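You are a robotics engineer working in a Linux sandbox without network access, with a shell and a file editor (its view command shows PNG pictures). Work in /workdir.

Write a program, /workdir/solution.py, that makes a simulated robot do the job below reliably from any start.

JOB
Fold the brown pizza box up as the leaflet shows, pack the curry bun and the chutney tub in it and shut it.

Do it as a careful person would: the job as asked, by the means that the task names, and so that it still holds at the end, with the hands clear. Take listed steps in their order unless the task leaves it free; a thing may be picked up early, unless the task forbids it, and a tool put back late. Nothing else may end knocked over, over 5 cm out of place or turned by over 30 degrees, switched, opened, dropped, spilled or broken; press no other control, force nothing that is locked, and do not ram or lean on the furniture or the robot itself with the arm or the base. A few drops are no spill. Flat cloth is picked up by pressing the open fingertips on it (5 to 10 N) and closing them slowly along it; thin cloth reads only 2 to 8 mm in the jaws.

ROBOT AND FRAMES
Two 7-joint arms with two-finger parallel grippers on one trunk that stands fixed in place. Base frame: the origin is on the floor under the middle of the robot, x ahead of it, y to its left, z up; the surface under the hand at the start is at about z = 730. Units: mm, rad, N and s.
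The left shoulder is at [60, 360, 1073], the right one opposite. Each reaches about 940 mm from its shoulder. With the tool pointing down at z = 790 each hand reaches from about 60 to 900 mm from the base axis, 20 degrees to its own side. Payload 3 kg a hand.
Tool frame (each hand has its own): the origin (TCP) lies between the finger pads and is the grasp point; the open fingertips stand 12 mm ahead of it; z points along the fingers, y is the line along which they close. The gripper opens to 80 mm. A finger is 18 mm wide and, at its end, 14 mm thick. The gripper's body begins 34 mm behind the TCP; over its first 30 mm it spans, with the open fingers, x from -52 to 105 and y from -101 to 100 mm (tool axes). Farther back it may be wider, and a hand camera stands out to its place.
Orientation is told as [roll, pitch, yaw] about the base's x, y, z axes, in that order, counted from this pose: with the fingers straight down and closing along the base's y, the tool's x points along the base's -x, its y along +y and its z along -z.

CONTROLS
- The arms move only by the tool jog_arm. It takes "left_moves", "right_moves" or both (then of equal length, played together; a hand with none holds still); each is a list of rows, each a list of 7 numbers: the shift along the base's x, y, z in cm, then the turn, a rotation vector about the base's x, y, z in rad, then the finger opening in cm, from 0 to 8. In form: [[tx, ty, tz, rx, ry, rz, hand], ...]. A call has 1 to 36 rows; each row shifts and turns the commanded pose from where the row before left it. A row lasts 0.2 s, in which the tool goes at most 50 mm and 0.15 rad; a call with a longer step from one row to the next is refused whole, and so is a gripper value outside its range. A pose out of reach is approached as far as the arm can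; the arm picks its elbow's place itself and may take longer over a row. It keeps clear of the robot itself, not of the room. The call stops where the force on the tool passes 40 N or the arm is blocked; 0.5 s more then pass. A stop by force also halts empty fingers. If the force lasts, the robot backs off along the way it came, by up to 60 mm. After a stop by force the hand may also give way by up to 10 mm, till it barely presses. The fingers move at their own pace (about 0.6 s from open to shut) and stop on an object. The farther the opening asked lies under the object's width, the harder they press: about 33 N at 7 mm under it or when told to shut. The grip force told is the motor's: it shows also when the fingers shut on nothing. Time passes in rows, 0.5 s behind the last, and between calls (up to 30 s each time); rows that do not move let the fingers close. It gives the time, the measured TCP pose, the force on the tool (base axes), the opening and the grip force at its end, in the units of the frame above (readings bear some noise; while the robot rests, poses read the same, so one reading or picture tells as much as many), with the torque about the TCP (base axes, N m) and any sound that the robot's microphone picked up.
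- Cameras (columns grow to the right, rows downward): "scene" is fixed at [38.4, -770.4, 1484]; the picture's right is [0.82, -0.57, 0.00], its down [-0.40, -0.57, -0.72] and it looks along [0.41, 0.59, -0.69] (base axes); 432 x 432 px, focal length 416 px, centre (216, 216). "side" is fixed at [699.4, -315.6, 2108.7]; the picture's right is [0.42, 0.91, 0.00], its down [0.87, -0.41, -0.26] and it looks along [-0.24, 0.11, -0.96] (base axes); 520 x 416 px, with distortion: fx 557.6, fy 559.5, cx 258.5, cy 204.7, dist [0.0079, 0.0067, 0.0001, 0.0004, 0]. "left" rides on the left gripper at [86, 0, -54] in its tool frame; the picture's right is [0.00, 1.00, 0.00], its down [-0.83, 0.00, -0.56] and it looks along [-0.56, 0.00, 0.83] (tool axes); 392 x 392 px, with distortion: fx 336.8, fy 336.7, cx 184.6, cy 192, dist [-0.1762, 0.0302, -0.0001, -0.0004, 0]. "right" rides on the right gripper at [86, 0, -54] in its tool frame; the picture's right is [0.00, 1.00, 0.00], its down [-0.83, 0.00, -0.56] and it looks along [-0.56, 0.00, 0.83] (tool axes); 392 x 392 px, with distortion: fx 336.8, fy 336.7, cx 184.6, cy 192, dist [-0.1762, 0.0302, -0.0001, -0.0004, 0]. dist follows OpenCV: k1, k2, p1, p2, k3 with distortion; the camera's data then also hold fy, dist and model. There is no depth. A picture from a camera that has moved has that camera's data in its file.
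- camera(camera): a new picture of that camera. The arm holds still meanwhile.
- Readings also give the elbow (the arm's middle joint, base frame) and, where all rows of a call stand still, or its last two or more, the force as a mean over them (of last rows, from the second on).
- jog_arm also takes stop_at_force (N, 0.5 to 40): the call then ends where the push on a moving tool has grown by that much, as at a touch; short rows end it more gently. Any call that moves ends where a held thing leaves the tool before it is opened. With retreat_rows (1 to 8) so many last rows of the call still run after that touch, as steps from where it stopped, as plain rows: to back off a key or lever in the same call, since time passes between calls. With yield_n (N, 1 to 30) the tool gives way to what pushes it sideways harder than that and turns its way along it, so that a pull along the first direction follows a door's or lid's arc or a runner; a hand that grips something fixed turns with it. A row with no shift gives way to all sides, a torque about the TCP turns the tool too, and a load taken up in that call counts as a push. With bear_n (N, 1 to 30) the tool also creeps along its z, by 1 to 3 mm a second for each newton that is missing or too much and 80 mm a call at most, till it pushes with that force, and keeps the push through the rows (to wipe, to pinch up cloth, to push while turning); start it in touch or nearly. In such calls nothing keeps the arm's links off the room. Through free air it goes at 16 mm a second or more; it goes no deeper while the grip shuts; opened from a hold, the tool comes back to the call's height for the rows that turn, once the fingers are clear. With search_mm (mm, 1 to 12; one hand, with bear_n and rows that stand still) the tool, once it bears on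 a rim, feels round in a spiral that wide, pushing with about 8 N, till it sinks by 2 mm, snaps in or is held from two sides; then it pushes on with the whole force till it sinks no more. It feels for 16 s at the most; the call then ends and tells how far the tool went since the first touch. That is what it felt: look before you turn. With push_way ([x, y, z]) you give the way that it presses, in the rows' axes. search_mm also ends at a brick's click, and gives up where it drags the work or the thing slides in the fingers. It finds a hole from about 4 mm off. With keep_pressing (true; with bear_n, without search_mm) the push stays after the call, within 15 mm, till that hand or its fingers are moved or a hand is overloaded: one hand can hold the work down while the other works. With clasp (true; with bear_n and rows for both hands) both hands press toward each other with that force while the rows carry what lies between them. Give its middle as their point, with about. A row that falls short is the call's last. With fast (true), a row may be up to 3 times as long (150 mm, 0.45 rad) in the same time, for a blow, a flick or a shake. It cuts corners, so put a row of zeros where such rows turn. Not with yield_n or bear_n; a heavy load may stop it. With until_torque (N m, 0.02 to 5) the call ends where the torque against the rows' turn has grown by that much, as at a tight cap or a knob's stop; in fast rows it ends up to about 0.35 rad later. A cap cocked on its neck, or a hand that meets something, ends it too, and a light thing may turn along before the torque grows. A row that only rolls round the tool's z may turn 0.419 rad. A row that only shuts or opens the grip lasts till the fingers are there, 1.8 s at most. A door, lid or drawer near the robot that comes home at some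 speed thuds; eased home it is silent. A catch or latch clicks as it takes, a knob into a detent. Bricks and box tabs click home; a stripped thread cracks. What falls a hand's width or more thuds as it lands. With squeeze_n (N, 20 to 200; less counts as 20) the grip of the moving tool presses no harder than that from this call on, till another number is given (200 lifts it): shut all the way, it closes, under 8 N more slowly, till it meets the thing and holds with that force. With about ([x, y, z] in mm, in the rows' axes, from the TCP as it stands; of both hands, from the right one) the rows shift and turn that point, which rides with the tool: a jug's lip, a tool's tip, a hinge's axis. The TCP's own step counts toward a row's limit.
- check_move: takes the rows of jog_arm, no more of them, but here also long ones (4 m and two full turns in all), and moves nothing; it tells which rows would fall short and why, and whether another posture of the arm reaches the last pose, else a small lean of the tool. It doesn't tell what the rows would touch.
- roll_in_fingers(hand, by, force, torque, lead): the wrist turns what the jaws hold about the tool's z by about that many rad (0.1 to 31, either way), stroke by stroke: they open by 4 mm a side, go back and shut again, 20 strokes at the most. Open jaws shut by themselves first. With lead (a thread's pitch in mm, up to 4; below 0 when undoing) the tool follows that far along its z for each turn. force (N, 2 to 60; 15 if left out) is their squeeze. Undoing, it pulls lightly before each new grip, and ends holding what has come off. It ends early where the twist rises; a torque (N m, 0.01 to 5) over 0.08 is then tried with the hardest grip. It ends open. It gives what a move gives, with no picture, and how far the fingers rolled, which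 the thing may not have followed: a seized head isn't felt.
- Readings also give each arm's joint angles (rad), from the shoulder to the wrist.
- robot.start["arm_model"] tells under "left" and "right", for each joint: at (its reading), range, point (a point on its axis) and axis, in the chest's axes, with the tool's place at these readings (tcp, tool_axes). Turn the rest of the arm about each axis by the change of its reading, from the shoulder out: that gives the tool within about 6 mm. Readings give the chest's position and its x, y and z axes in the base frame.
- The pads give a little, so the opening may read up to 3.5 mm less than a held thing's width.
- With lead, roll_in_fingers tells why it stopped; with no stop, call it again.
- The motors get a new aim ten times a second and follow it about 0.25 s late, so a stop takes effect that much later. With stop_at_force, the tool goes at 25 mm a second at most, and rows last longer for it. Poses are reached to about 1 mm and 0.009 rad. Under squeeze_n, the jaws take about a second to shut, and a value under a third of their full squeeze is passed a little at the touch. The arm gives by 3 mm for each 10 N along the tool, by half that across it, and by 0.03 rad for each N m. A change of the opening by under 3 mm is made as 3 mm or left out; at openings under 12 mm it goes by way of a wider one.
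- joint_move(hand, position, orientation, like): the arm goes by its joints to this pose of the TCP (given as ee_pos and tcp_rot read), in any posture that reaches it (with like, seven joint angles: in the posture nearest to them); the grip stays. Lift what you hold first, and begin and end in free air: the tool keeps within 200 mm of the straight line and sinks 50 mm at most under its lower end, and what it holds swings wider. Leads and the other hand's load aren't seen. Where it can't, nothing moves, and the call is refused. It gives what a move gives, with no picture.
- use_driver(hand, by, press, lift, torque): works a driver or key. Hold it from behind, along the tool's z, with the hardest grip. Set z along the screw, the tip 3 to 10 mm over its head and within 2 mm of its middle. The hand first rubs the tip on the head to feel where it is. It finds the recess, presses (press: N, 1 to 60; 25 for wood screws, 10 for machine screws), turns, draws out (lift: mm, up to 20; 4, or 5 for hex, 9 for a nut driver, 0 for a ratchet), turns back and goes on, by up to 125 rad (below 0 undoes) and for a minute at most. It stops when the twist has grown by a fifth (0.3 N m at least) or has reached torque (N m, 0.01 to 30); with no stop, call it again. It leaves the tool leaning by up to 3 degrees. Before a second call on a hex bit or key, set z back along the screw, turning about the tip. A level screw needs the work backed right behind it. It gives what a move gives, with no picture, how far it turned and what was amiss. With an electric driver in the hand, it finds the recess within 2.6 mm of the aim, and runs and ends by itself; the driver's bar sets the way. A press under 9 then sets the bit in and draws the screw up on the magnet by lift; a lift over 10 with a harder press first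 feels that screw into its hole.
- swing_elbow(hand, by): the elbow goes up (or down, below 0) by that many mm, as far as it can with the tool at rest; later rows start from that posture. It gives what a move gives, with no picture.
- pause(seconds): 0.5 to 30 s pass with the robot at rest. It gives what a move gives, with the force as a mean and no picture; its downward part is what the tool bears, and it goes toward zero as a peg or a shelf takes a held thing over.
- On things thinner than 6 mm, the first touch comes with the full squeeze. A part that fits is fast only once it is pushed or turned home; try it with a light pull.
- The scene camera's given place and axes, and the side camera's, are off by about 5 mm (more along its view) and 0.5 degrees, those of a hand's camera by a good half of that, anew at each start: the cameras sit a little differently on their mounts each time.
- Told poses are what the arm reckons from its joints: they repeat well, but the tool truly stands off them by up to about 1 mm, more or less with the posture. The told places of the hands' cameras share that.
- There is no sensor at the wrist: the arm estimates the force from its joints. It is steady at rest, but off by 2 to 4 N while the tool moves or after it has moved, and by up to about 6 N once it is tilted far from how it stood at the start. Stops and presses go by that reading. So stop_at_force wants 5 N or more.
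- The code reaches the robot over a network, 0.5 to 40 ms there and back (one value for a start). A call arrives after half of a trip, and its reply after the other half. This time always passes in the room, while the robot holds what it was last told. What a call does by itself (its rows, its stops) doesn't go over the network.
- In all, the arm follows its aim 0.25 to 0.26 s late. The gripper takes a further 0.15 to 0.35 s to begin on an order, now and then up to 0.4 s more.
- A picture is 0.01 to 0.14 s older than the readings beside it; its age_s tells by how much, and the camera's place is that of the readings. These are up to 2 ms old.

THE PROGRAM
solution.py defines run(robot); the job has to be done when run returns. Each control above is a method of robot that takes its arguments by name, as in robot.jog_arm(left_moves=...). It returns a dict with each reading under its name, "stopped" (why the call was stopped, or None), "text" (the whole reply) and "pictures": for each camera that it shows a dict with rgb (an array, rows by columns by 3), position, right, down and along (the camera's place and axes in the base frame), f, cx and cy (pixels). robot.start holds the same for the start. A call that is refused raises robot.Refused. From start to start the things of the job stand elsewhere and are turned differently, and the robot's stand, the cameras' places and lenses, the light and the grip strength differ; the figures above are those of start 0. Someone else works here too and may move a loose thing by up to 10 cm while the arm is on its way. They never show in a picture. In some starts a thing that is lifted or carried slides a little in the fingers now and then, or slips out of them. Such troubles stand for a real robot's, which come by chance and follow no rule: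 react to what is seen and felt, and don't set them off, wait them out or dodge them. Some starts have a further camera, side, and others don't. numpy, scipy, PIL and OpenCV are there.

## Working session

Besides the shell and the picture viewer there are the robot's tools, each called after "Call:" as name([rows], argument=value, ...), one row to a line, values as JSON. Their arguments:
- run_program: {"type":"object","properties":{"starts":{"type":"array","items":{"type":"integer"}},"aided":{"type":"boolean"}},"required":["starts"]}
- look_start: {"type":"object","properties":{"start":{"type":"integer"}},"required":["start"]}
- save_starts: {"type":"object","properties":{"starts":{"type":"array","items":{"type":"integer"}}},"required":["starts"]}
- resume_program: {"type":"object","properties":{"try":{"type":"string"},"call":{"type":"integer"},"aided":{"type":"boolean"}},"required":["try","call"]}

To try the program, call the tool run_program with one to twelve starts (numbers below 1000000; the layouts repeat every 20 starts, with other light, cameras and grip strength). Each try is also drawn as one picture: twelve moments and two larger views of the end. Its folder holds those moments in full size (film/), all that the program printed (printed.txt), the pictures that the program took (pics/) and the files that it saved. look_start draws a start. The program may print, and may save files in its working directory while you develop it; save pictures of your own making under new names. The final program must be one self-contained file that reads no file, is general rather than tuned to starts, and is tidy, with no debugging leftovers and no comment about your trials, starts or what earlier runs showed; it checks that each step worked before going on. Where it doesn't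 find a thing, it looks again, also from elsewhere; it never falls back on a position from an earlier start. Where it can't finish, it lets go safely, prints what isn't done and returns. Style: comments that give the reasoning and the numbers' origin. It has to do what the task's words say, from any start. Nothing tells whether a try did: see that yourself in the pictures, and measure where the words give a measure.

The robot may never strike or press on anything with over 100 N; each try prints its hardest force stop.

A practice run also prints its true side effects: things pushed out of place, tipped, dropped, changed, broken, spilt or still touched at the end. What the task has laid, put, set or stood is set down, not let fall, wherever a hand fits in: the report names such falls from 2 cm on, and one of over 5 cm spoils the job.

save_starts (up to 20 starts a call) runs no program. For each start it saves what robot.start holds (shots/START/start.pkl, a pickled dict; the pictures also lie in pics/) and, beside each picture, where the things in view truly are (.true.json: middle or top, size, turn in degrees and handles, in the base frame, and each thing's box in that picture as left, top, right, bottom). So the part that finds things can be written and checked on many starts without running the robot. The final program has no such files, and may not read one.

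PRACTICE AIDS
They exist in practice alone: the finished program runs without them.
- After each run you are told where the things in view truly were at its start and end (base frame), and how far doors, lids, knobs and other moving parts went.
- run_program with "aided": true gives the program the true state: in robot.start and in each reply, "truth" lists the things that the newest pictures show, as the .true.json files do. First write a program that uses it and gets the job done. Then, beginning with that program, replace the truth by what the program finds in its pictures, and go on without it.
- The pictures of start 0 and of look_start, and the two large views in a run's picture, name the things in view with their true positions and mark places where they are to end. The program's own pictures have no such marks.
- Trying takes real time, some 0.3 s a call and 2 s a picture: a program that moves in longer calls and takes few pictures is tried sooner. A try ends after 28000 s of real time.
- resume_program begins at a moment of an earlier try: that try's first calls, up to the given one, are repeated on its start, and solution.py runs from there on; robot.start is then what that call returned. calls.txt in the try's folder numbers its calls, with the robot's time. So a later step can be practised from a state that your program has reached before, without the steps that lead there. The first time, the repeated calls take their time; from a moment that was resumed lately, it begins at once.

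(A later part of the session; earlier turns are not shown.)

```bash
cd /workdir; sed -n 331,800p src/e_job.py
```

```text
            hold()
            if self.box[edge.panel] > 6:
                return
            self.drag_up(edge)
            self.look_from(edge.hand, view_v, {edge.panel: (0, 28)})
        raise Failed('its edge does not come off the table')

    def bend(self, edge, top, under, dwell=0, press=()):
        """Slides the finger under a pried panel and carries it over to the angle top. The longer the crease is
        kept there, the less it springs back."""
        hands, hand, depth, rest = self.hands, edge.hand, edge.depth, self.box[edge.panel]
        out = depth * cos_sin(rest)[0]
        self.descend(hand, *edge.finger(out + 8, 8), edge.grip)
        way = [edge.against(angle, 5, under) for angle in (*range(20, top, 10), top) if angle > rest]
        hands.go(hand, edge.finger(out + 5, 2), edge.finger(out - 3, 2), *way, *press, step=6)
        if dwell:
            hands.wait(dwell)
        hands.go(hand, *[edge.against(angle, 5, under) for angle in range(top - 10, 60, -15)],
                 edge.finger(0.8 * depth + 5, 0.75 * depth), edge.finger(0.8 * depth + 5, depth + 30), step=20)

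    def fold_side(self, sign):
        edge = Edge(('side', sign), LEFT, (sign * BASE_U, 53), (sign, 0), SIDE_DEEP)
        self.pry(edge, lambda: self.hold(RIGHT, -53), 130)
        self.bend(edge, 128, 10, dwell=20)
        self.look_from(LEFT, 130, {edge.panel: (0, 90)}, u=80 * sign)       # from the middle, 50 degrees look like none
        check(self.box[edge.panel] > 50, 'it does not stay up')

    def fold_ears(self, end, top, dwell=0):
        """The outer finger of the half open hand sweeps each ear round its crease, 36 mm out from it."""
        hands, hand, grip = self.hands, LEFT if end == FRONT else RIGHT, 50
        if end == FRONT:
            self.hold(RIGHT, -64, force=24)
        else:
            self.hold(LEFT, 64 if self.box['front wall'] else 112, force=18)
        height = 25
        hands.fly(hand, hands.reachable(hand, (0, end * 170, 75)), (0, end * 170, height), tool=ACROSS[hand], grip=grip)
        for sign in (FAR, NEAR):
            slope = 1 / math.tan(math.radians(self.box['side', sign] + 5))
            roll = turn_y(-7 * sign)    # takes the wrist away from the leaflet, or from the right shoulder

            def against(angle, gap=0.0):
                c, s = cos_sin(angle)
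                clear = FINGER_THICK / 2 * abs(c) + FINGER_WIDE / 2 * abs(s) + CARD / 2 + gap
                u, v = BASE_U + 30 * slope - 36 * s + clear * c, SIDE_V + 36 * c + clear * s
                tip = vec(sign * u, end * v, height + 22 * slope * s) - roll[:, 0] * sign * (grip + FINGER_THICK) / 2
                return tip, roll @ leaning(hand, min(angle / 8, 14))

            def beyond(stop):
                (u, _, w), _ = stop
                return (u, end * 170, w), roll @ ACROSS[hand]

            first = max(self.box['ear', sign, end] - 25, 0)
            hands.go(hand, beyond(against(first, 14)), against(first, 14), step=30)
            hands.go(hand, *map(against, np.linspace(first, top, 11)), step=15)
            if dwell:
                hands.wait(dwell)
            hands.go(hand, *map(against, range(top - 15, 44, -15)), against(45, 10), beyond(against(45, 10)), step=20)
        hands.go(hand, hands.reachable(hand, (0, end * 170, 75)))
        ears = [('ear', sign, end) for sign in (FAR, NEAR)]
        self.believe(self.box.but(dict.fromkeys(ears, 0.63 * (top - 30) + 1.5 * dwell)))
        self.look_from(hand, 130 * end, dict.fromkeys(ears, (0, 110)))
        check(min(self.box[ear] for ear in ears) > 35, 'an ear still stands out')

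    def fold_front_wall(self):
        """Front wall, wall top and inner wall go up as one."""
        depth = FRONT_EDGE_V - BASE_V
        self.pry(Edge('front wall', LEFT, (12, BASE_V), (0, 1), depth, turn=20), lambda: self.hold(RIGHT, -64), 170)
        self.bend(Edge('front wall', LEFT, (0, BASE_V), (0, 1), depth), 110, 15)
        self.look_from(LEFT, 170, {'front wall': (0, 90)})
        check(self.box['front wall'] > 30, 'it does not stay up')

    def lock_inner_wall(self):
        """The inner wall goes over the ears and down, till its tabs are in their slots."""
        self.release()
        if self.box['front wall'] > 75:
            self.straddle_walls()
        else:
            self.tuck_inner_wall()
        self.believe(self.box.but(LOCKED))
        self.seat_tabs()
        walls = dict.fromkeys(('front wall', ('side', FAR), ('side', NEAR)), (45, 95))
        self.look_from(RIGHT, -130, walls)
        check(min(self.box[name] for name in walls) > 80, 'the walls spring open')

    def straddle_walls(self):
        self.hands.fly(LEFT, (0, 80, max(self.hands.tip(LEFT)[2], 65)), (0, 80, 60), tool=DOWN, grip=40)
        self.hands.go(LEFT, (0, 80, 7.5), step=5)

    def tuck_inner_wall(self):
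        """The rear finger pushes the inner wall over and down. Meanwhile the right hand sets one side after the other
        upright, so that its ear gets between the two walls."""
        hands = self.hands
        self.pinch_side(RIGHT, FAR, -65, leaning(RIGHT, 15))
        hands.shift(RIGHT, 0, 0, -7, step=2)
        hands.fly(LEFT, (0, 215, 110), (0, 215, 45), tool=DOWN, grip=30)
        roof = ((169, 50), (149, 62), (129, 72), (114, 76), (103, 71), (95, 64), (90, 57), (87, 52))
        if self.box['wall top']:        # bent before, it stands lower
            roof = ((160, 30), (140, 38), (128, 44), (118, 52), (99, 53), (87, 52))
        hands.go(LEFT, *[(0, v, w) for v, w in roof], step=6)
        hands.shift(RIGHT, 0, 0, 7, step=3)
        self.unpinch(RIGHT)
        self.pinch_side(RIGHT, NEAR, -65, leaning(RIGHT, 15))
        hands.go(LEFT, (0, 83, 45), (0, 81, 38), (0, 80, 30), (0, 80, 7.5), step=3)
        self.unpinch(RIGHT)

    def seat_tabs(self):
        """With the jaws round the two walls: squeezes them together, which brings the tabs over their slots,
        and draws the inner one down till they catch. A push on the wall's top then clicks them home."""
        hands, both = self.hands, self.hands.clicks + 2
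        for _ in range(self.TRIES + 1):
            hands.go(LEFT, *[(0, 85, 7.5)] * 8, grip=0, squeeze_n=200, step=2)
            check(hands.opening(LEFT) < 13, 'the two walls do not come together')      # three layers are 9 mm
            hands.jaws(LEFT, 0, squeeze_n=20)       # the layers then slide on each other from about 24 N on
            hands.press(LEFT, 30)
            hands.go(LEFT, hands.tip(LEFT), step=3)
            hands.jaws(LEFT, 20, rows=5)
            if self.holds():        # a wall that springs back pushes the jaws open
                continue
            hands.go(LEFT, (0, 85, 65), step=20)
            for u in (0, -45, 45):
                if hands.clicks < both:
                    hands.fly(LEFT, (u, 88, 56), grip=0)
                    hands.go(LEFT, (u, 88, WALL_TOP - 1), step=2)
                    firm = hands.press(LEFT, 22) > 15 and abs(hands.tip(LEFT)[2] - WALL_TOP) < 3
                    hands.go(LEFT, (u, 88, 65), step=10)
                    check(firm, 'the wall has sprung open')
            if hands.clicks >= both:
                return
            self.straddle_walls()
        raise Failed('the tabs do not click home')

    def fold_wing(self, sign):
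        """A wing has to stand square by itself to pass inside the side: it is pressed nearly flat for a while. Being
        short, it takes a harder push than a side; at its slanted shoulder that push points at the holding hand."""
        edge = Edge(('wing', sign), LEFT, (sign * WING_U, SHOULDER_V), (sign, 0), SHOULDER_DEEP, SHOULDER_SLANT)
        self.pry(edge, lambda: self.hold(RIGHT, -272, u=-9 * sign, grip=72), -100)      # clear of both wings' sweep
        edge = Edge(edge.panel, LEFT, (sign * WING_U, -174), (sign, 0), WING_DEEP)
        self.bend(edge, 160, 7, dwell=20, press=[edge.finger(-26, up) for up in (9, 7, 5)])
        self.look_from(LEFT, -100, {edge.panel: (0, 110)}, u=75 * sign)
        check(self.box[edge.panel] > 82, 'it springs back too far')

    def fold_flap(self):
        """The flap has to stay about 15 degrees short of square: its spring is what holds the lid shut."""
        self.hands.swing = Hands.HALF_SWING
        self.pry(Edge('flap', RIGHT, (35, FLAP_V), (0, -1), FLAP_DEEP, turn=-20), lambda: self.hold(LEFT, -185), -380)
        self.bend(Edge('flap', RIGHT, (0, FLAP_V), (0, -1), FLAP_DEEP), 145, 8)
        self.release()
        self.look_from(RIGHT, -380, {'flap': (0, 110)}, u=75)
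        check(self.box['flap'] > 50, 'it springs back too far')

    def raise_lid(self):
        """The lid is lifted by its far wing till it stays off the table, then pushed upright from behind."""
        hands = self.hands
        hands.swing = Hands.LEAST_SWING
        self.hold(LEFT, 55, force=16)
        if self.box['back wall'] < 12:
            def by_wing(angle):
                return on_lid(angle, 0, 127, WING_U, 13.5), leaning(RIGHT, 15 - 0.8 * angle)

            tip, tool = by_wing(0)
            hands.fly(RIGHT, tip + (0, -13, 50), tool=tool, grip=30)
            hands.go(RIGHT, tip, step=15)
            hands.jaws(RIGHT, 0, rows=5, squeeze_n=20)
            check(1 < hands.opening(RIGHT) < 8, 'the wing is not between the jaws')
            hands.go(RIGHT, *map(by_wing, (*range(5, 71, 6), *range(64, 21, -7))), step=25)
            hands.jaws(RIGHT, 30)
            hands.shift(RIGHT, *hands.aimed_tool(RIGHT)[:, 2] * -50)
            self.look_from(RIGHT, -300, {'back wall': (0, 45)})
            check(self.box['back wall'] > 12, 'the lid falls back onto the table')

        tool = leaning(RIGHT, 30)

        def behind(angle):
            return on_lid(min(angle, 90), max(angle - 90, 0), 160) - turn_x(30) @ vec(0, FINGER_WIDE / 2, 0)

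        first = self.box['back wall'] - 4
        hands.fly(RIGHT, behind(first) + (0, -50, 90), behind(first) + (0, -45, 0), tool=tool, grip=NARROW)
        hands.go(RIGHT, *map(behind, np.linspace(first, 103, 13)), step=20)
        hands.wait(30)
        hands.go(RIGHT, *map(behind, np.linspace(95, 35, 8)), behind(35) + (0, -40, 0), behind(35) + (0, -40, 60), step=25)
        self.release()
        self.look_from(RIGHT, -320, {'back wall': (0, 80)}, height=200)
        check(self.box['back wall'] > 30, 'the back wall does not stay up')

    # ---- packing

    def search(self, thing):
        """Looks where the thing was last seen, then round there, then all over the left hand's part of the table."""
        hands, last = self.hands, self.last_seen[thing]
        views = [(x, y, 260) for y in (120, 320, -100) for x in (400, 600)]
        if last is not None:
            views = [(*last[:2], 150), (*last[:2], 260)] + views
        hands.set_frame(0, 0, 0)
        for x, y, height in views:
            # Its camera stands 86 mm aside and looks 34 degrees inward: this brings the place between the fingers.
            hands.fly(LEFT, hands.reachable(LEFT, (x, y - 20 + 0.25 * height, height)), tool=ACROSS[LEFT], grip=OPEN)
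            place = thing.find(self.picture(LEFT))
            if place is not None:
                return place
        raise Failed('it is nowhere to be seen')

    def hover(self, thing, place):
        """Comes close over the thing, jaws across it, till a last look finds it still there. Gives its frame."""
        hands = self.hands
        for _ in range(4):
            yaw = (place[3] + 135) % 180 - 135 if thing is BUN else 0      # least turn to how it goes into the box
            hands.set_frame(*place[:2], yaw)
            hands.fly(LEFT, (20, 0, 85), tool=DOWN, grip=72)
            seen = thing.find(self.picture(LEFT))
            if seen is not None and np.linalg.norm(seen[:2] - place[:2]) < 15:
                frame = *seen[:2], yaw + ((seen[3] - yaw + 90) % 180 - 90 if thing is BUN else 0)
                hands.set_frame(*frame)
                self.last_seen[thing] = seen
                return frame
            place = self.search(thing) if seen is None else seen
        raise Failed('it does not lie still')

    def in_tray(self, thing, place):
        """Whether the thing stands on the base, clear of where wings and flap come down."""
        u, v, _ = turn_z(-self.box['yaw']) @ (place[:3] - vec(self.box['x'], self.box['y'], 0))
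        extent = np.linalg.norm(turn_z(place[3] - self.box['yaw']) * thing.half_axes, axis=1)
        return abs(u) + extent[0] < 76 and -84 < v - extent[1] and v + extent[1] < 72 and place[2] < 12

    def take(self, thing):
        """Takes the thing that lies under the hand, and gives the height of its foot."""
        hands = self.hands
        hands.fly(LEFT, (0, 0, 50), tool=DOWN)
        foot = hands.touch_down(LEFT)       # on the board, the table or the card
        check(foot < BOARD + 6, 'a finger meets it from above')
        hands.go(LEFT, (0, 0, foot + 4.5), step=3)
        hands.jaws(LEFT, 56, squeeze_n=20)
        for width in (thing.grip, thing.grip - 3.2):
            hands.jaws(LEFT, width)
            for _ in range(4):      # jaws that take a soft thing for a rigid one press on for a moment, then come back
                hands.wait(1)
                if hands.opening(LEFT) > width - 1:
                    break
            if self.holds(least=0.9):
                return foot
        raise Failed('the jaws close on nothing')

    def holds(self, least=0.6):
        """Empty jaws read under 0.3 N. The reading is noisy, so a low one is taken again."""
        for _ in range(3):
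            if self.hands.grip_force(LEFT) > least:
                return True
            self.hands.wait(0.5)
        return False

    def carry(self, tip, **options):
        """So light a grip may be told as lost when it is not."""
        for _ in range(self.TRIES):
            try:
                self.hands.fly(LEFT, tip, **options)
                break
            except Failed as trouble:
                if LOST not in str(trouble) or not self.holds():
                    raise
        else:
            raise Failed('the hand does not get there with it')
        check(self.holds(), 'it has slipped out of the jaws')

    def bring(self, frame, spot, tool, over_foot):
        """Lifts what the hand holds well over the walls and sets its foot down on the spot."""
        height = WALL_TOP + 20 + over_foot
        self.carry((*self.hands.tip(LEFT)[:2], height), step=10)
        self.hands.set_frame(*frame)
        self.carry((*spot[:2], height), tool=tool, step=20)
        self.carry(vec(*spot) + (0, 0, over_foot + 5), step=10)
        self.carry(vec(*spot) + (0, 0, over_foot), step=2)

    def pack(self, thing):
        """The bun goes lengthwise into the near half, the tub beside it: both stay clear of wings and flap."""
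        hands = self.hands
        u, tool = (-24, ACROSS[LEFT]) if thing is BUN else (40, DOWN)
        place = self.search(thing)
        if self.in_tray(thing, place):
            return
        source = self.hover(thing, place)
        foot = self.take(thing)
        over_foot = hands.tip(LEFT)[2] - foot
        try:
            self.bring(self.box.place, (u, -5, CARD), tool, over_foot)
        except Failed:
            if self.holds():
                self.bring(source, (0, 0, foot), DOWN, over_foot)
            raise
        hands.jaws(LEFT, 62, rows=4)
        hands.go(LEFT, (u, -5, 90), step=20)
        hands.fly(LEFT, self.view(LEFT, 30, 150), grip=OPEN)
        picture = self.picture(LEFT)
        self.fit(self.box, [picture, self.picture(RIGHT)])
        place = self.last_seen[thing] = thing.find(picture)
        check(place is not None and self.in_tray(thing, place), 'it does not lie inside the tray')

    # ---- shutting

    def shut(self):
        """The front finger of the open right hand brings the lid over. The left fingertips first keep the tray
        from sliding, then bend the flap in behind the front wall."""
        hands = self.hands
        back_wall, first = self.box['back wall'], self.box['back wall'] + self.box['lid'] - 7

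        def pushing(angle):
            """angle counts back wall and lid together. The finger backs toward the crease to make room."""
            wall = min(back_wall + angle - first - 7, 90)
            along, lean = np.interp(angle, (110, 145, 160), (160, 87, 76)), np.interp(angle, (130, 160), (30, 20))
            corner = OPEN / 2 + FINGER_THICK * (180 - angle > lean)
            return on_lid(wall, angle - wall, along) - turn_x(lean) @ vec(0, corner, 0), turn_x(lean) @ DOWN

        hands.fly(LEFT, ((0, 170, 130), DOWN), ((0, 170, 130), ACROSS[RIGHT]), ((0, 125, 70), turn_x(-60) @ ACROSS[RIGHT]),
                  grip=NARROW)
        hands.go(LEFT, (0, 96, 45), step=8)
        tip, tool = pushing(first)
        hands.fly(RIGHT, tip + (0, -50, 70), tip + (0, -25, 0), tool=tool, grip=OPEN)
        hands.go(RIGHT, *map(pushing, np.linspace(first, 150, 20)), step=15)
        hands.go(RIGHT, *map(pushing, (160, 166)), step=3, stop_at_force=12)        # a wing that lands on a side stops it
        hands.go(LEFT, (0, 112, 45), (0, 112, 56.5), (0, 95, 56.5), step=8)
        hands.go(LEFT, (0, 83, 56.5), step=2)
        hands.go(RIGHT, pushing(172), step=1)
        hands.go(LEFT, (0, 125, 58), step=5)
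        hands.go(RIGHT, pushing(180), step=1, stop_at_force=20)
        hands.shift(RIGHT, 0, -4, 15, step=5)
        hands.fly(RIGHT, (0, -110, 130), step=20)
        hands.fly(LEFT, ((0, 170, 130), ACROSS[RIGHT]), ((0, 170, 150), DOWN))
        self.believe(self.box.but({'back wall': 89, 'lid': 91, 'flap': 88}))
        hands.fly_together({LEFT: self.view(LEFT, 200, 110), RIGHT: self.view(RIGHT, -200, 110)})
        pictures = [self.picture(LEFT), self.picture(RIGHT)]
        self.fit(sweep(self.box, pictures, [self.lid_choice()]), pictures, {'lid': (0, 96)})
        check(self.box['lid'] > 86, 'the lid does not stay down')


def run(robot):
    Job(robot).work()
```

```bash
cd /workdir; cat src/c_sight.py src/c_things.py; cat mk lg sm; ls dev tmp | head -100
```

```text
# ---------------------------------------------------------------------------------------- seeing

class Camera:
    """What is learnt about a hand camera: its colour cast and how far it sits off its told place."""

    MOUNT_ERROR = vec(3, 3, 3, 0.005, 0.005, 0.005)     # mm and rad: a good half of 5 mm and 0.5 degrees

    def __init__(self):
        self.gains = None
        self.offset = np.zeros(6)

    def balance(self, rgb):
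        """The table is grey and fills most of the first picture: make it so."""
        rgb = np.asarray(rgb, np.float32)
        if self.gains is None:
            top = rgb.max(axis=2)
            pale = rgb[(top > 60) & (top < 240) & (rgb.min(axis=2) > 0.72 * top)]
            self.gains = np.median(pale[:, 1:2] / pale, axis=0)
        return rgb * self.gains


def hand_blocks(opening, own):
    """Blocks in the tool frame (low and high corner) that enclose a hand, with a few mm to spare."""
    blocks = [((-13, opening / 2 - 4, -15), (13, opening / 2 + 19, 16)),
              ((-15, opening / 2 - 4, -45), (15, opening / 2 + 32, -15))]
    blocks += [((x0, -y1, z0), (x1, -y0, z1)) for (x0, y0, z0), (x1, y1, z1) in blocks]
    return blocks if own else blocks + [((-55, -105, -110), (110, 105, -30)), ((-110, -110, -400), (110, 110, -110))]


def card_coloured(rgb):
    """Card has 30 to 40 levels less blue than green (40 % less in the shade) and 20 % less green than red. Table and
    leaflet are paler, even in a shadow that the card tints; the board and the floor are redder."""
    red, green, blue = np.moveaxis(rgb, -1, 0)
    return (green - blue > np.minimum(0.25 * green + 4, 23)) & (green > 0.66 * red) & (green < 1.05 * red)


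class Picture:
    """A hand camera's picture, with the places of both hands at that moment."""

    def __init__(self, camera, data, hands):
        self.camera = camera
        self.rgb = camera.balance(data['rgb'])
        self.yellow = self.rgb[..., 1] - self.rgb[..., 2]
        self.told_eye = vec(*data['position'])
        self.told_axes = np.column_stack([data['right'], data['down'], data['along']])
        self.focal, self.centre = vec(data['f'], data['fy']), vec(data['cx'], data['cy']) - 0.5
        self.lens = vec(*data['dist'])
        self.hands = hands      # (TCP, tool axes, blocks) of each

    def view(self):
        offset = self.camera.offset
        return self.told_eye + self.told_axes @ offset[:3], self.told_axes @ cv2.Rodrigues(offset[3:])[0]

    def project(self, points):
        """Columns and rows of points; far off the picture for those that are out of view."""
        eye, axes = self.view()
        x, y, z = np.moveaxis((points - eye) @ axes, -1, 0)
        ahead = np.hypot(x, y) < 1.1 * z
        x, y = x / np.where(ahead, z, np.inf), y / np.where(ahead, z, np.inf)
        k1, k2, p1, p2, k3 = self.lens
        r2 = x * x + y * y
        scale = 1 + r2 * (k1 + r2 * (k2 + r2 * k3))
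        bent = np.stack([x * scale + 2 * p1 * x * y + p2 * (r2 + 2 * x * x),
                         y * scale + 2 * p2 * x * y + p1 * (r2 + 2 * y * y)], axis=-1)
        return np.where(ahead[..., None], self.centre + self.focal * bent, -1e3)

    def rays(self, pixels):
        matrix = np.array([[self.focal[0], 0, self.centre[0]], [0, self.focal[1], self.centre[1]], [0, 0, 1]])
        flat = cv2.undistortPoints(np.asarray(pixels, float).reshape(-1, 1, 2), matrix, self.lens)[:, 0]
        return unit(np.column_stack([flat, np.ones(len(flat))]) @ self.view()[1].T)

    def hidden(self, rays):
        """Which of the rays meet a hand."""
        hit = np.zeros(rays.shape[:-1], bool)
        for tcp, tool, blocks in self.hands:
            eye, own_rays = tool.T @ (self.view()[0] - tcp), rays @ tool + 1e-12
            for low, high in blocks:
                a, b = (low - eye) / own_rays, (high - eye) / own_rays
                hit |= np.maximum(np.minimum(a, b).max(axis=-1), 0) < np.maximum(a, b).min(axis=-1)
        return hit

    def within(self, pixels, margin=1):
        return ((pixels > margin) & (pixels < np.array(self.yellow.shape[::-1]) - 1 - margin)).all(axis=-1)

    def grid(self, step=4):
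        """Rays through a grid of pixels that no hand hides, and whether each shows card."""
        rows, columns = np.mgrid[step // 2:self.rgb.shape[0]:step, step // 2:self.rgb.shape[1]:step].reshape(2, -1)
        rays = self.rays(np.column_stack([columns, rows]))
        clear = ~self.hidden(rays)
        return rays[clear], card_coloured(self.rgb[rows, columns])[clear]


def sample(image, pixels):
    return cv2.remap(image, pixels.astype(np.float32), None, cv2.INTER_LINEAR, borderMode=cv2.BORDER_REPLICATE)


class Outline:
    """The points of a box's rim that stand out against the background in one picture, each matched
    with the place nearby where the card's colour really ends."""

    def __init__(self, box, picture, reach):
        self.picture = picture
        eye = picture.view()[0]
        owners, own_points, along, outward = [], [], [], []
        for index, (name, turn, shift, own_eye, height) in enumerate(box.faces(eye)):
            panel = PANELS[name]
            owners.append(np.full(len(panel.rim), index))
            own_points.append(np.column_stack([panel.rim, np.full(len(panel.rim), height)]))
            outward.append(panel.outward @ turn[:, :2].T)
            along.append(np.cross(outward[-1], turn[:, 2]))
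        self.owners, self.own_points, along, outward = map(np.concatenate, (owners, own_points, along, outward))

        points = self.points(box)
        pixels, rays = picture.project(points), unit(points - eye)
        aside = unit(np.cross(rays, along))
        aside *= np.sign((aside * outward).sum(axis=1, keepdims=True))
        pixel, gap = 1 / picture.focal[0], 5 / np.linalg.norm(points - eye, axis=1, keepdims=True)
        keep = picture.within(pixels, 4) & box.covers(eye, rays - 3 * pixel * aside)
        for angle in (pixel, gap / 2, gap, 5 * pixel):      # slits under 5 mm show no background
            keep &= ~box.covers(eye, rays + angle * aside)
        keep &= ~picture.hidden(rays)
        self.owners, self.own_points, pixels = self.owners[keep], self.own_points[keep], pixels[keep]
        self.normals = unit((picture.project(points + along)[keep] - pixels) @ [[0, -1], [1, 0]])
        self.normals *= np.sign((self.normals * (picture.project(points + aside)[keep] - pixels)).sum(axis=1, keepdims=True))
        self.targets, self.found = self._match(pixels, reach) if keep.any() else (pixels, np.zeros(0, bool))

    def _match(self, pixels, reach):
        """The steepest fall of yellow along each normal, within reach pixels."""
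        steps = np.arange(-reach - 3, reach + 3.1, 0.5)
        profile = sample(self.picture.yellow, pixels[:, None] + steps[:, None] * self.normals[:, None])
        fall = cv2.filter2D(profile, -1, np.array([[1, 2, 2, 1.5, 0, -1.5, -2, -2, -1]]) / 6.5)
        best = 6 + np.argmax(fall[:, 6:-6] * (1 - 0.3 * (steps[6:-6] / reach) ** 2), axis=1)
        before, peak, after = (fall[np.arange(len(best)), best + i] for i in (-1, 0, 1))
        fine = np.clip(0.25 * (after - before) / np.maximum(2 * peak - before - after, 1e-3), -0.5, 0.5)
        targets = pixels + (steps[best] + fine)[:, None] * self.normals
        inside = sample(self.picture.rgb, (targets - 2.5 * self.normals)[:, None])[:, 0]
        return targets, card_coloured(inside) & (peak > 0.3 * (inside[:, 1] - inside[:, 2])) & (peak > 6)

    def points(self, box):
        turns, shifts = map(np.array, zip(*box.frames().values()))
        return np.einsum('nij,nj->ni', turns[self.owners], self.own_points) + shifts[self.owners]

    def misses(self, box):
        """How many pixels the matched points lie off the rim of this box."""
        return ((self.picture.project(self.points(box)) - self.targets) * self.normals).sum(axis=1)[self.found]


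def fit_box(box, pictures, loose, cameras=(), reaches=(16, 8, 4, 3)):
    """Fits the values named in loose (name: how far it may be off) and the given cameras' offsets to the
    pictures. Returns the box and the share of its rim that then lies on an edge."""
    names = list(loose)
    guess = np.concatenate([[box[name] for name in names], np.zeros(6 * len(cameras))])
    spread = np.concatenate([[loose[name] for name in names], *[Camera.MOUNT_ERROR] * len(cameras)])
    values = np.concatenate([guess[:len(names)], *[camera.offset for camera in cameras]])

    def take(values):
        for camera, offset in zip(cameras, values[len(names):].reshape(-1, 6)):
            camera.offset = offset.copy()
        return box.but(zip(names, values))

    for reach in reaches:
        outlines = [Outline(take(values), picture, reach) for picture in pictures]

        def errors(values):
            # Neighbouring points err alike, so each counts less than its own 0.3 pixel would suggest.
            trial = take(values)
            misses = np.concatenate([outline.misses(trial) for outline in outlines])
            return np.concatenate([misses / (1 + (4 * misses / reach) ** 2) ** 0.4, (values - guess) / spread])

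        values = least_squares(errors, values, x_scale=spread, max_nfev=12).x
    box = take(values)
    on_edge = sum((np.abs(outline.misses(box)) < 2).sum() for outline in outlines)
    return box, on_edge / max(sum(len(outline.found) for outline in outlines), 100)


def agreement(box, grids):
    """Pixels of card that this box would cover, less those of background that it would."""
    return sum((2 * card[box.covers(eye, rays)] - 1).sum() for eye, rays, card in grids)


def sweep(box, pictures, choices):
    """Each choice lists changes to the box. Makes, choice by choice, the one that agrees best with the
    pictures; of equally good ones the smallest."""
    grids = [(picture.view()[0], *picture.grid()) for picture in pictures]
    for changes in choices:
        box = box.but(max(changes, key=lambda change: agreement(box.but(change), grids)
                          - 0.1 * sum(abs(value - box[name]) for name, value in change.items())))
    return box


class TopView:
    """Several pictures laid out on the table's plane: rows run along x, columns along y."""

    CELL = 2.0
    CORNER = vec(100, -800)
    SHAPE = (400, 700)

    def __init__(self, pictures, height=0.0):
        self.places = self.CORNER + self.CELL * np.moveaxis(np.indices(self.SHAPE), 0, -1)
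        points = np.dstack([self.places, np.full(self.SHAPE, TABLE_Z + height)])
        self.rgb, self.contrast = np.zeros((*self.SHAPE, 3), np.float32), np.zeros(self.SHAPE, np.float32)
        nearest = np.full(self.SHAPE, np.inf)
        for picture in pictures:
            rays, pixels = points - picture.view()[0], picture.project(points)
            distance = np.linalg.norm(rays, axis=-1)
            better = picture.within(pixels, 3) & (distance < nearest)
            better[better] = ~picture.hidden(rays[better])
            nearest[better] = distance[better]
            self.rgb[better] = sample(picture.rgb, pixels)[better]
            # Change of brightness across 3 pixels, as a share of it: the same in light and shade.
            grey = np.log(cv2.GaussianBlur(picture.rgb[..., 1], (0, 0), 1.0) + 25)
            self.contrast[better] = sample(cv2.morphologyEx(grey, cv2.MORPH_GRADIENT, np.ones((3, 3))), pixels)[better]
        self.seen = np.isfinite(nearest)

    def footprint(self, box):
        """Cells under the box."""
        mask = np.zeros(self.SHAPE, np.uint8)
        for name, (turn, shift) in box.frames().items():
            corners = PANELS[name].corners @ turn[:2, :2].T + shift[:2]
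            cv2.fillConvexPoly(mask, np.rint((corners - self.CORNER) / self.CELL).astype(np.int32)[:, ::-1], 1)
        return mask

    def find_box(self, box):
        """The place where the box, folded as given, covers most card and has least round it."""
        card = np.where(card_coloured(self.rgb), 1, -1).astype(np.float32) * self.seen
        half = 190      # cells: the blank reaches 350 mm from the middle of its base
        card = cv2.copyMakeBorder(card, half, half, half, half, cv2.BORDER_CONSTANT, value=0)
        x, y = self.CORNER + self.CELL * half

        def best_at(yaw):
            inner = self.footprint(box.but({'x': x, 'y': y, 'yaw': yaw}))[:2 * half + 1, :2 * half + 1]
            pattern = 2.0 * inner - cv2.dilate(inner, np.ones((21, 21)))
            _, score, _, (column, row) = cv2.minMaxLoc(cv2.matchTemplate(card, pattern.astype(np.float32), cv2.TM_CCORR))
            return score, *self.places[row, column], yaw

        rough = max(map(best_at, range(-180, 180, 6)))[3]
        return box.but(zip(Box.PLACE, max(map(best_at, range(rough - 4, rough + 5)))[1:]))

    def table_edge(self):
        """The x at which the grey table begins."""
        grey = self.seen & (self.rgb.min(axis=2) > 0.75 * self.rgb.max(axis=2)) & (self.rgb[..., 1] > 60)
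        table = (grey | card_coloured(self.rgb)).sum(axis=1) > 0.6 * self.seen.sum(axis=1)
        deep = np.convolve(table, np.ones(30), 'valid') == 30
        return self.places[np.argmax(deep), 0, 0]

    def clutter(self, box):
        """Places of the sharp edges on the table that are not the box's own; shadows are softer."""
        sharp = (self.contrast > 0.16) & ~cv2.dilate(self.footprint(box), np.ones((9, 9))).astype(bool)
        sharp &= self.places[..., 0] > self.table_edge() + 12
        _, labels, stats, _ = cv2.connectedComponentsWithStats(sharp.astype(np.uint8))
        return self.places[sharp & (stats[labels, cv2.CC_STAT_AREA] > 15)]


# ------------------------------------------------------------------------------- the bun and the tub

def bun_coloured(rgb):
    """The crust has hardly any blue; board and card have over half as much as green, the floor little green."""
    red, green, blue = np.moveaxis(rgb, -1, 0)
    return (blue < 0.47 * green) & (green > 0.52 * red) & (green < 0.92 * red) & (green > 30)


def lid_coloured(rgb):
    red, green, blue = np.moveaxis(rgb, -1, 0)
    return (green > 1.15 * red + 5) & (green > 1.12 * blue + 5)


class Thing:
    """A thing to pack. Its coloured part is close to an ellipsoid with the given half axes (the first one
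    the longest), whose middle stands that high over the thing's foot. grip is the opening that holds it."""

    def __init__(self, name, coloured, half_axes, middle, grip):
        self.name, self.coloured, self.half_axes, self.middle, self.grip = name, coloured, vec(*half_axes), middle, grip

    def find(self, picture):
        """Foot (x, y, height over the table) and yaw of the patch that has the thing's shape, or None."""
        mask = self.coloured(cv2.GaussianBlur(picture.rgb, (0, 0), 1.0)).astype(np.uint8)
        mask = cv2.morphologyEx(mask, cv2.MORPH_OPEN, np.ones((3, 3)))
        fits = []
        for contour in cv2.findContours(mask, cv2.RETR_EXTERNAL, cv2.CHAIN_APPROX_NONE)[0]:
            if cv2.contourArea(contour) > 250:
                # Glare bites notches out of the patch: only points on its hull are on the true outline.
                hull, pixels = cv2.convexHull(contour), contour[:, 0].astype(float)
                pixels = pixels[[cv2.pointPolygonTest(hull, tuple(pixel), True) < 1.5 for pixel in pixels]]
                rays = picture.rays(pixels)
                own = picture.within(pixels, 2) & ~picture.hidden(rays)
                if own.sum() > 0.6 * cv2.arcLength(hull, True) / 1.1:
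                    fits.append(self._fit(picture.view()[0], rays[own]))
        fits = [(miss, place) for miss, place in fits if miss < 0.03 and -25 < place[2] < 40]
        return min(fits, key=lambda fit: fit[0])[1] if fits else None

    def _fit(self, eye, rays):
        """Squeezed so that the ellipsoid is a ball of radius 1, each ray of the outline grazes it."""
        def misses(place):
            squeeze = turn_z(place[3]) / self.half_axes
            to_middle = (place[:3] + (0, 0, TABLE_Z + self.middle) - eye) @ squeeze
            return np.linalg.norm(np.cross(unit(rays @ squeeze), to_middle), axis=1) - 1

        spots = eye[:2] + rays[:, :2] * (TABLE_Z + self.middle - eye[2]) / np.minimum(rays[:, 2:], -0.1)
        longest = np.linalg.eigh(np.cov(spots.T))[1][:, 1]
        guess = vec(*spots.mean(axis=0), 0, math.degrees(math.atan2(longest[1], longest[0])))
        fit = least_squares(misses, guess, loss='cauchy', f_scale=0.03, max_nfev=30)
        return np.median(np.abs(fit.fun)), fit.x


BOARD = 12.0        # thickness of the serving board
# Squeezed to 47.3 mm the bun pushes back with under 2 N, far from the 7 N that dent it. The tub is 43 mm
# across under its lid.
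BUN = Thing('curry bun', bun_coloured, (50.5, 26, 15), 15, grip=47.3)
TUB = Thing('chutney tub', lid_coloured, (23.5, 23.5, 4), 27, grip=41)
#!/usr/bin/env python3
"""mk final | mk [trust=1] [until=word] [tries=n] [run=057_start4 after=word] [extra=file]"""
import sys, glob, pickle, base64, os
os.chdir('/workdir')
src = ''.join(open(f).read() for f in sorted(glob.glob('src/*.py')))
if sys.argv[1:] != ['final']:
    o = dict(a.split('=') for a in sys.argv[1:])
    src += open('dev/wrap.py').read() + f"TRUST = {o.get('trust', 0)}; UNTIL = {o.get('until', '').replace('_', ' ')!r}; TRIES = {o.get('tries', 0)}\n"
    if 'run' in o:
        d = sorted(glob.glob(f"runs/{o['run']}*"))[0]; f, = glob.glob(f"{d}/state_*{o['after']}*.pkl"); b = open(f, 'rb').read()
        print('resume', d[5:], 'call', pickle.loads(b)['n'])
        src += f'STATE = _pickle.loads(_b64.b64decode({base64.b64encode(b)!r}))\n'
    else: src += 'STATE = None\n'
    src += open('dev/devjob.py').read()
    if 'extra' in o: src += open(o['extra']).read()
open('solution.py', 'w').write(src); compile(src, 'solution.py', 'exec')
#!/bin/bash
# lg run [pattern]: the log without picture lines and without the resting other hand
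d=/workdir/runs/$1; [ -d $d ] || d=$(ls -d /workdir/runs/$1* | tail -1); grep -v " cam " $d/log.txt | grep -E "${2:-.}" | cut -c1-${3:-200}; grep -A12 Traceback $d/printed.txt; true
#!/bin/bash
# sm run [regex]: one short line a step
for d in $(ls -d /workdir/runs/$1*); do echo "--- $(basename $d)"; /workdir/lg $(basename $d) "^==|@@|!!|STOP|SHORT|REFUSED|click|thud${2:+|$2}" 400 | sed -E 's/stopped in //; s/the force on the tool passed its limit at/F/; s/\(the readings.*//; s/ [LR]\([-0-9. ]+\) F\([-0-9 ]+\)//g; s/short by.*//; s/ elbows.*//; s/ g80.[0-9]\/[0-9.]+N//; s/hand out of reach, approached as far as the arm can//; s/ 73[12] / /g; s/\/0>/>/g' | cut -c1-${3:-100} | tr '\n' ';' | sed 's/;==/\n==/g'; echo; done
dev:
b0.py
b1.py
b2.py
devjob.py
e1.py
e2.py
e3.py
e4.py
ed.py
lib0.py
lib1.py
lib2.py
mk.py
off.py
p1.py
vis.py
wrap.py
x1.py
x2.py
x3.py

tmp:
a.png
b.png
bitebase.py
e1.py
e2.py
extra.py
lockbase.py
log.txt
mos.py
p.py
r.py
r020.png
r022.png
reach.py
reach2.py
s0.png
scenes0.png
scenes1.png
src_bak1
src_bak2
src_bak3
src_bak4
src_bak5
study.py
study2.py
study3.py
study4.py
study5.py
study6.py
t1.py
t10.py
t11.py
t12.py
t2.py
t3.py
t4.py
t5.py
t6.py
t7.py
t8.py
t9.py
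tab.py
top.py
v1.py
v2.py
v3.py
```

```bash
cd /workdir; ./sm 092 2>&1 | cut -c1-220 | head -90
```

```text
--- 092_start21
== find the blank t=0
== fold the near side up t=21
== move the blank to free room t=82
== fold the far side up t=105
== fold the back ears in t=160
== fold the front ears in t=186
== fold the front wall up t=214;!! fold the front wall up Failed('its edge does not come off the table')
== lock the inner wall t=360;[237] press g9.2/20.9N wt=80 iw=101 | heard: click, click
== set the back ears t=418
== bring the lid within reach t=463
== fold the near wing t=463
== fold the far wing t=520
== fold the flap t=578
== raise back wall and lid t=618
== pack the curry bun t=690;[376] touch_down STOP row 18 (left hand): the force on the tool changed by as much as was asked; the;[379] take g47.2/1.5N STOP row 3 (left hand): the held thing left the tool; the commanded p
== pack the chutney tub t=720;[395] touch_down STOP row 18 (left hand): the force on the tool changed by as much as was asked; the
== shut the box t=752;
--- 092_start22
== find the blank t=0
== fold the near side up t=21
== move the blank to free room t=120
== fold the far side up t=141
== fold the back ears in t=194
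== fold the front ears in t=224
== fold the front wall up t=250
== lock the inner wall t=309;[204] press g9.1/20.9N wt=81 iw=100 | heard: click, click
== set the back ears t=366
== bring the lid within reach t=413
== fold the near wing t=432
== fold the far wing t=486
== fold the flap t=559
== raise back wall and lid t=599
== pack the curry bun t=669;[378] touch_down STOP row 17 (left hand): the force on the tool changed by as much as was asked; the;[381] take g46.0/1.6N STOP row 2 (left hand): the held thing left the tool; the commanded p
== pack the chutney tub t=720;[400] touch_down STOP row 18 (left hand): the force on the tool changed by as much as was asked; the
== shut the box t=752;
--- 092_start23
== find the blank t=0
== fold the near side up t=20;[36] drag_up box<380 -84 -10> bun<411 174 757 141> tub<480 260 757 141> STOP row 2 (right hand): F 4;!! fold the near side up Failed('row 2 (right hand): F 40 N 
== move the blank to free room t=111
== fold the far side up t=131
== fold the back ears in t=185;[118] fold_ears SHORT row 5 (row 5: the arm would meet the robot's body; ;!! fold the back ears in Failed("right : row 5 (row 5: the arm would meet the robot's body; ;[141] fold_ears SHORT 
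--- 092_start25
== find the blank t=0
== fold the near side up t=23
== move the blank to free room t=93
== fold the far side up t=114
== fold the back ears in t=167
== fold the front ears in t=194
== fold the front wall up t=220
== lock the inner wall t=309;[202] press g9.2/21.0N wt=80 iw=101 | heard: click, click;[204] press g9.2/21.7N STOP row 1 (left hand): F 40 N ;!! lock the inner wall Failed('row 1 (left hand): F 40 N ;[288] press g9.4/21.
--- 092_start27
== find the blank t=0
== fold the near side up t=19
== move the blank to free room t=75
== fold the far side up t=96
== fold the back ears in t=150
== fold the front ears in t=179
== fold the front wall up t=205
== lock the inner wall t=251;[164] press g9.4/22.8N wt=80 iw=101 | heard: click, click
== set the back ears t=309
== bring the lid within reach t=352
== fold the near wing t=352
== fold the far wing t=410
== fold the flap t=469
== raise back wall and lid t=510
== pack the curry bun t=582;[306] touch_down STOP row 18 (left hand): the force on the tool changed by as much as was asked; the;[309] take g46.3/2.0N bun<511 246 757 77> STOP row 2 (left hand): the held thing left the t
== pack the chutney tub t=615;[328] touch_down STOP row 18 (left hand): the force on the tool changed by as much as was asked; the
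== shut the box t=647;!! shut the box Failed('the lid does not stay down');[375] shut Lbe=97 Rbe=95 bw=65 lid=63 Rw=99 box<440 -77 1> bun<417 -81 748 2> STOP row 16 (right han;!! shut the box Failed('row 16 (right hand):
--- 092_start28
== find the blank t=0
== fold the near side up t=20
== move the blank to free room t=76
== fold the far side up t=95
== fold the back ears in t=162
== fold the front ears in t=191
== fold the front wall up t=218;!! fold the front wall up Failed('its edge does not come off the table')
== lock the inner wall t=344;[239] press wt=81 iw=98 | heard: click, click
== set the back ears t=407
== bring the lid within reach t=455
== fold the near wing t=476
== fold the far wing t=530
== fold the flap t=588
== raise back wall and lid t=630
== pack the curry bun t=700;[391] touch_down STOP row 17 (left hand): the force on the tool changed by as much as was asked; the;[394] take g46.1/2.3N bun<441 113 757 104> STOP row 2 (left hand): the held thing left the 
== pack the chutney tub t=733;[413] touch_down STOP row 17 (left hand): the force on the tool changed by as much as was asked; the
== shut the box t=764;
--- 092_start29
== find the blank t=0
== fold the near side up t=20
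```

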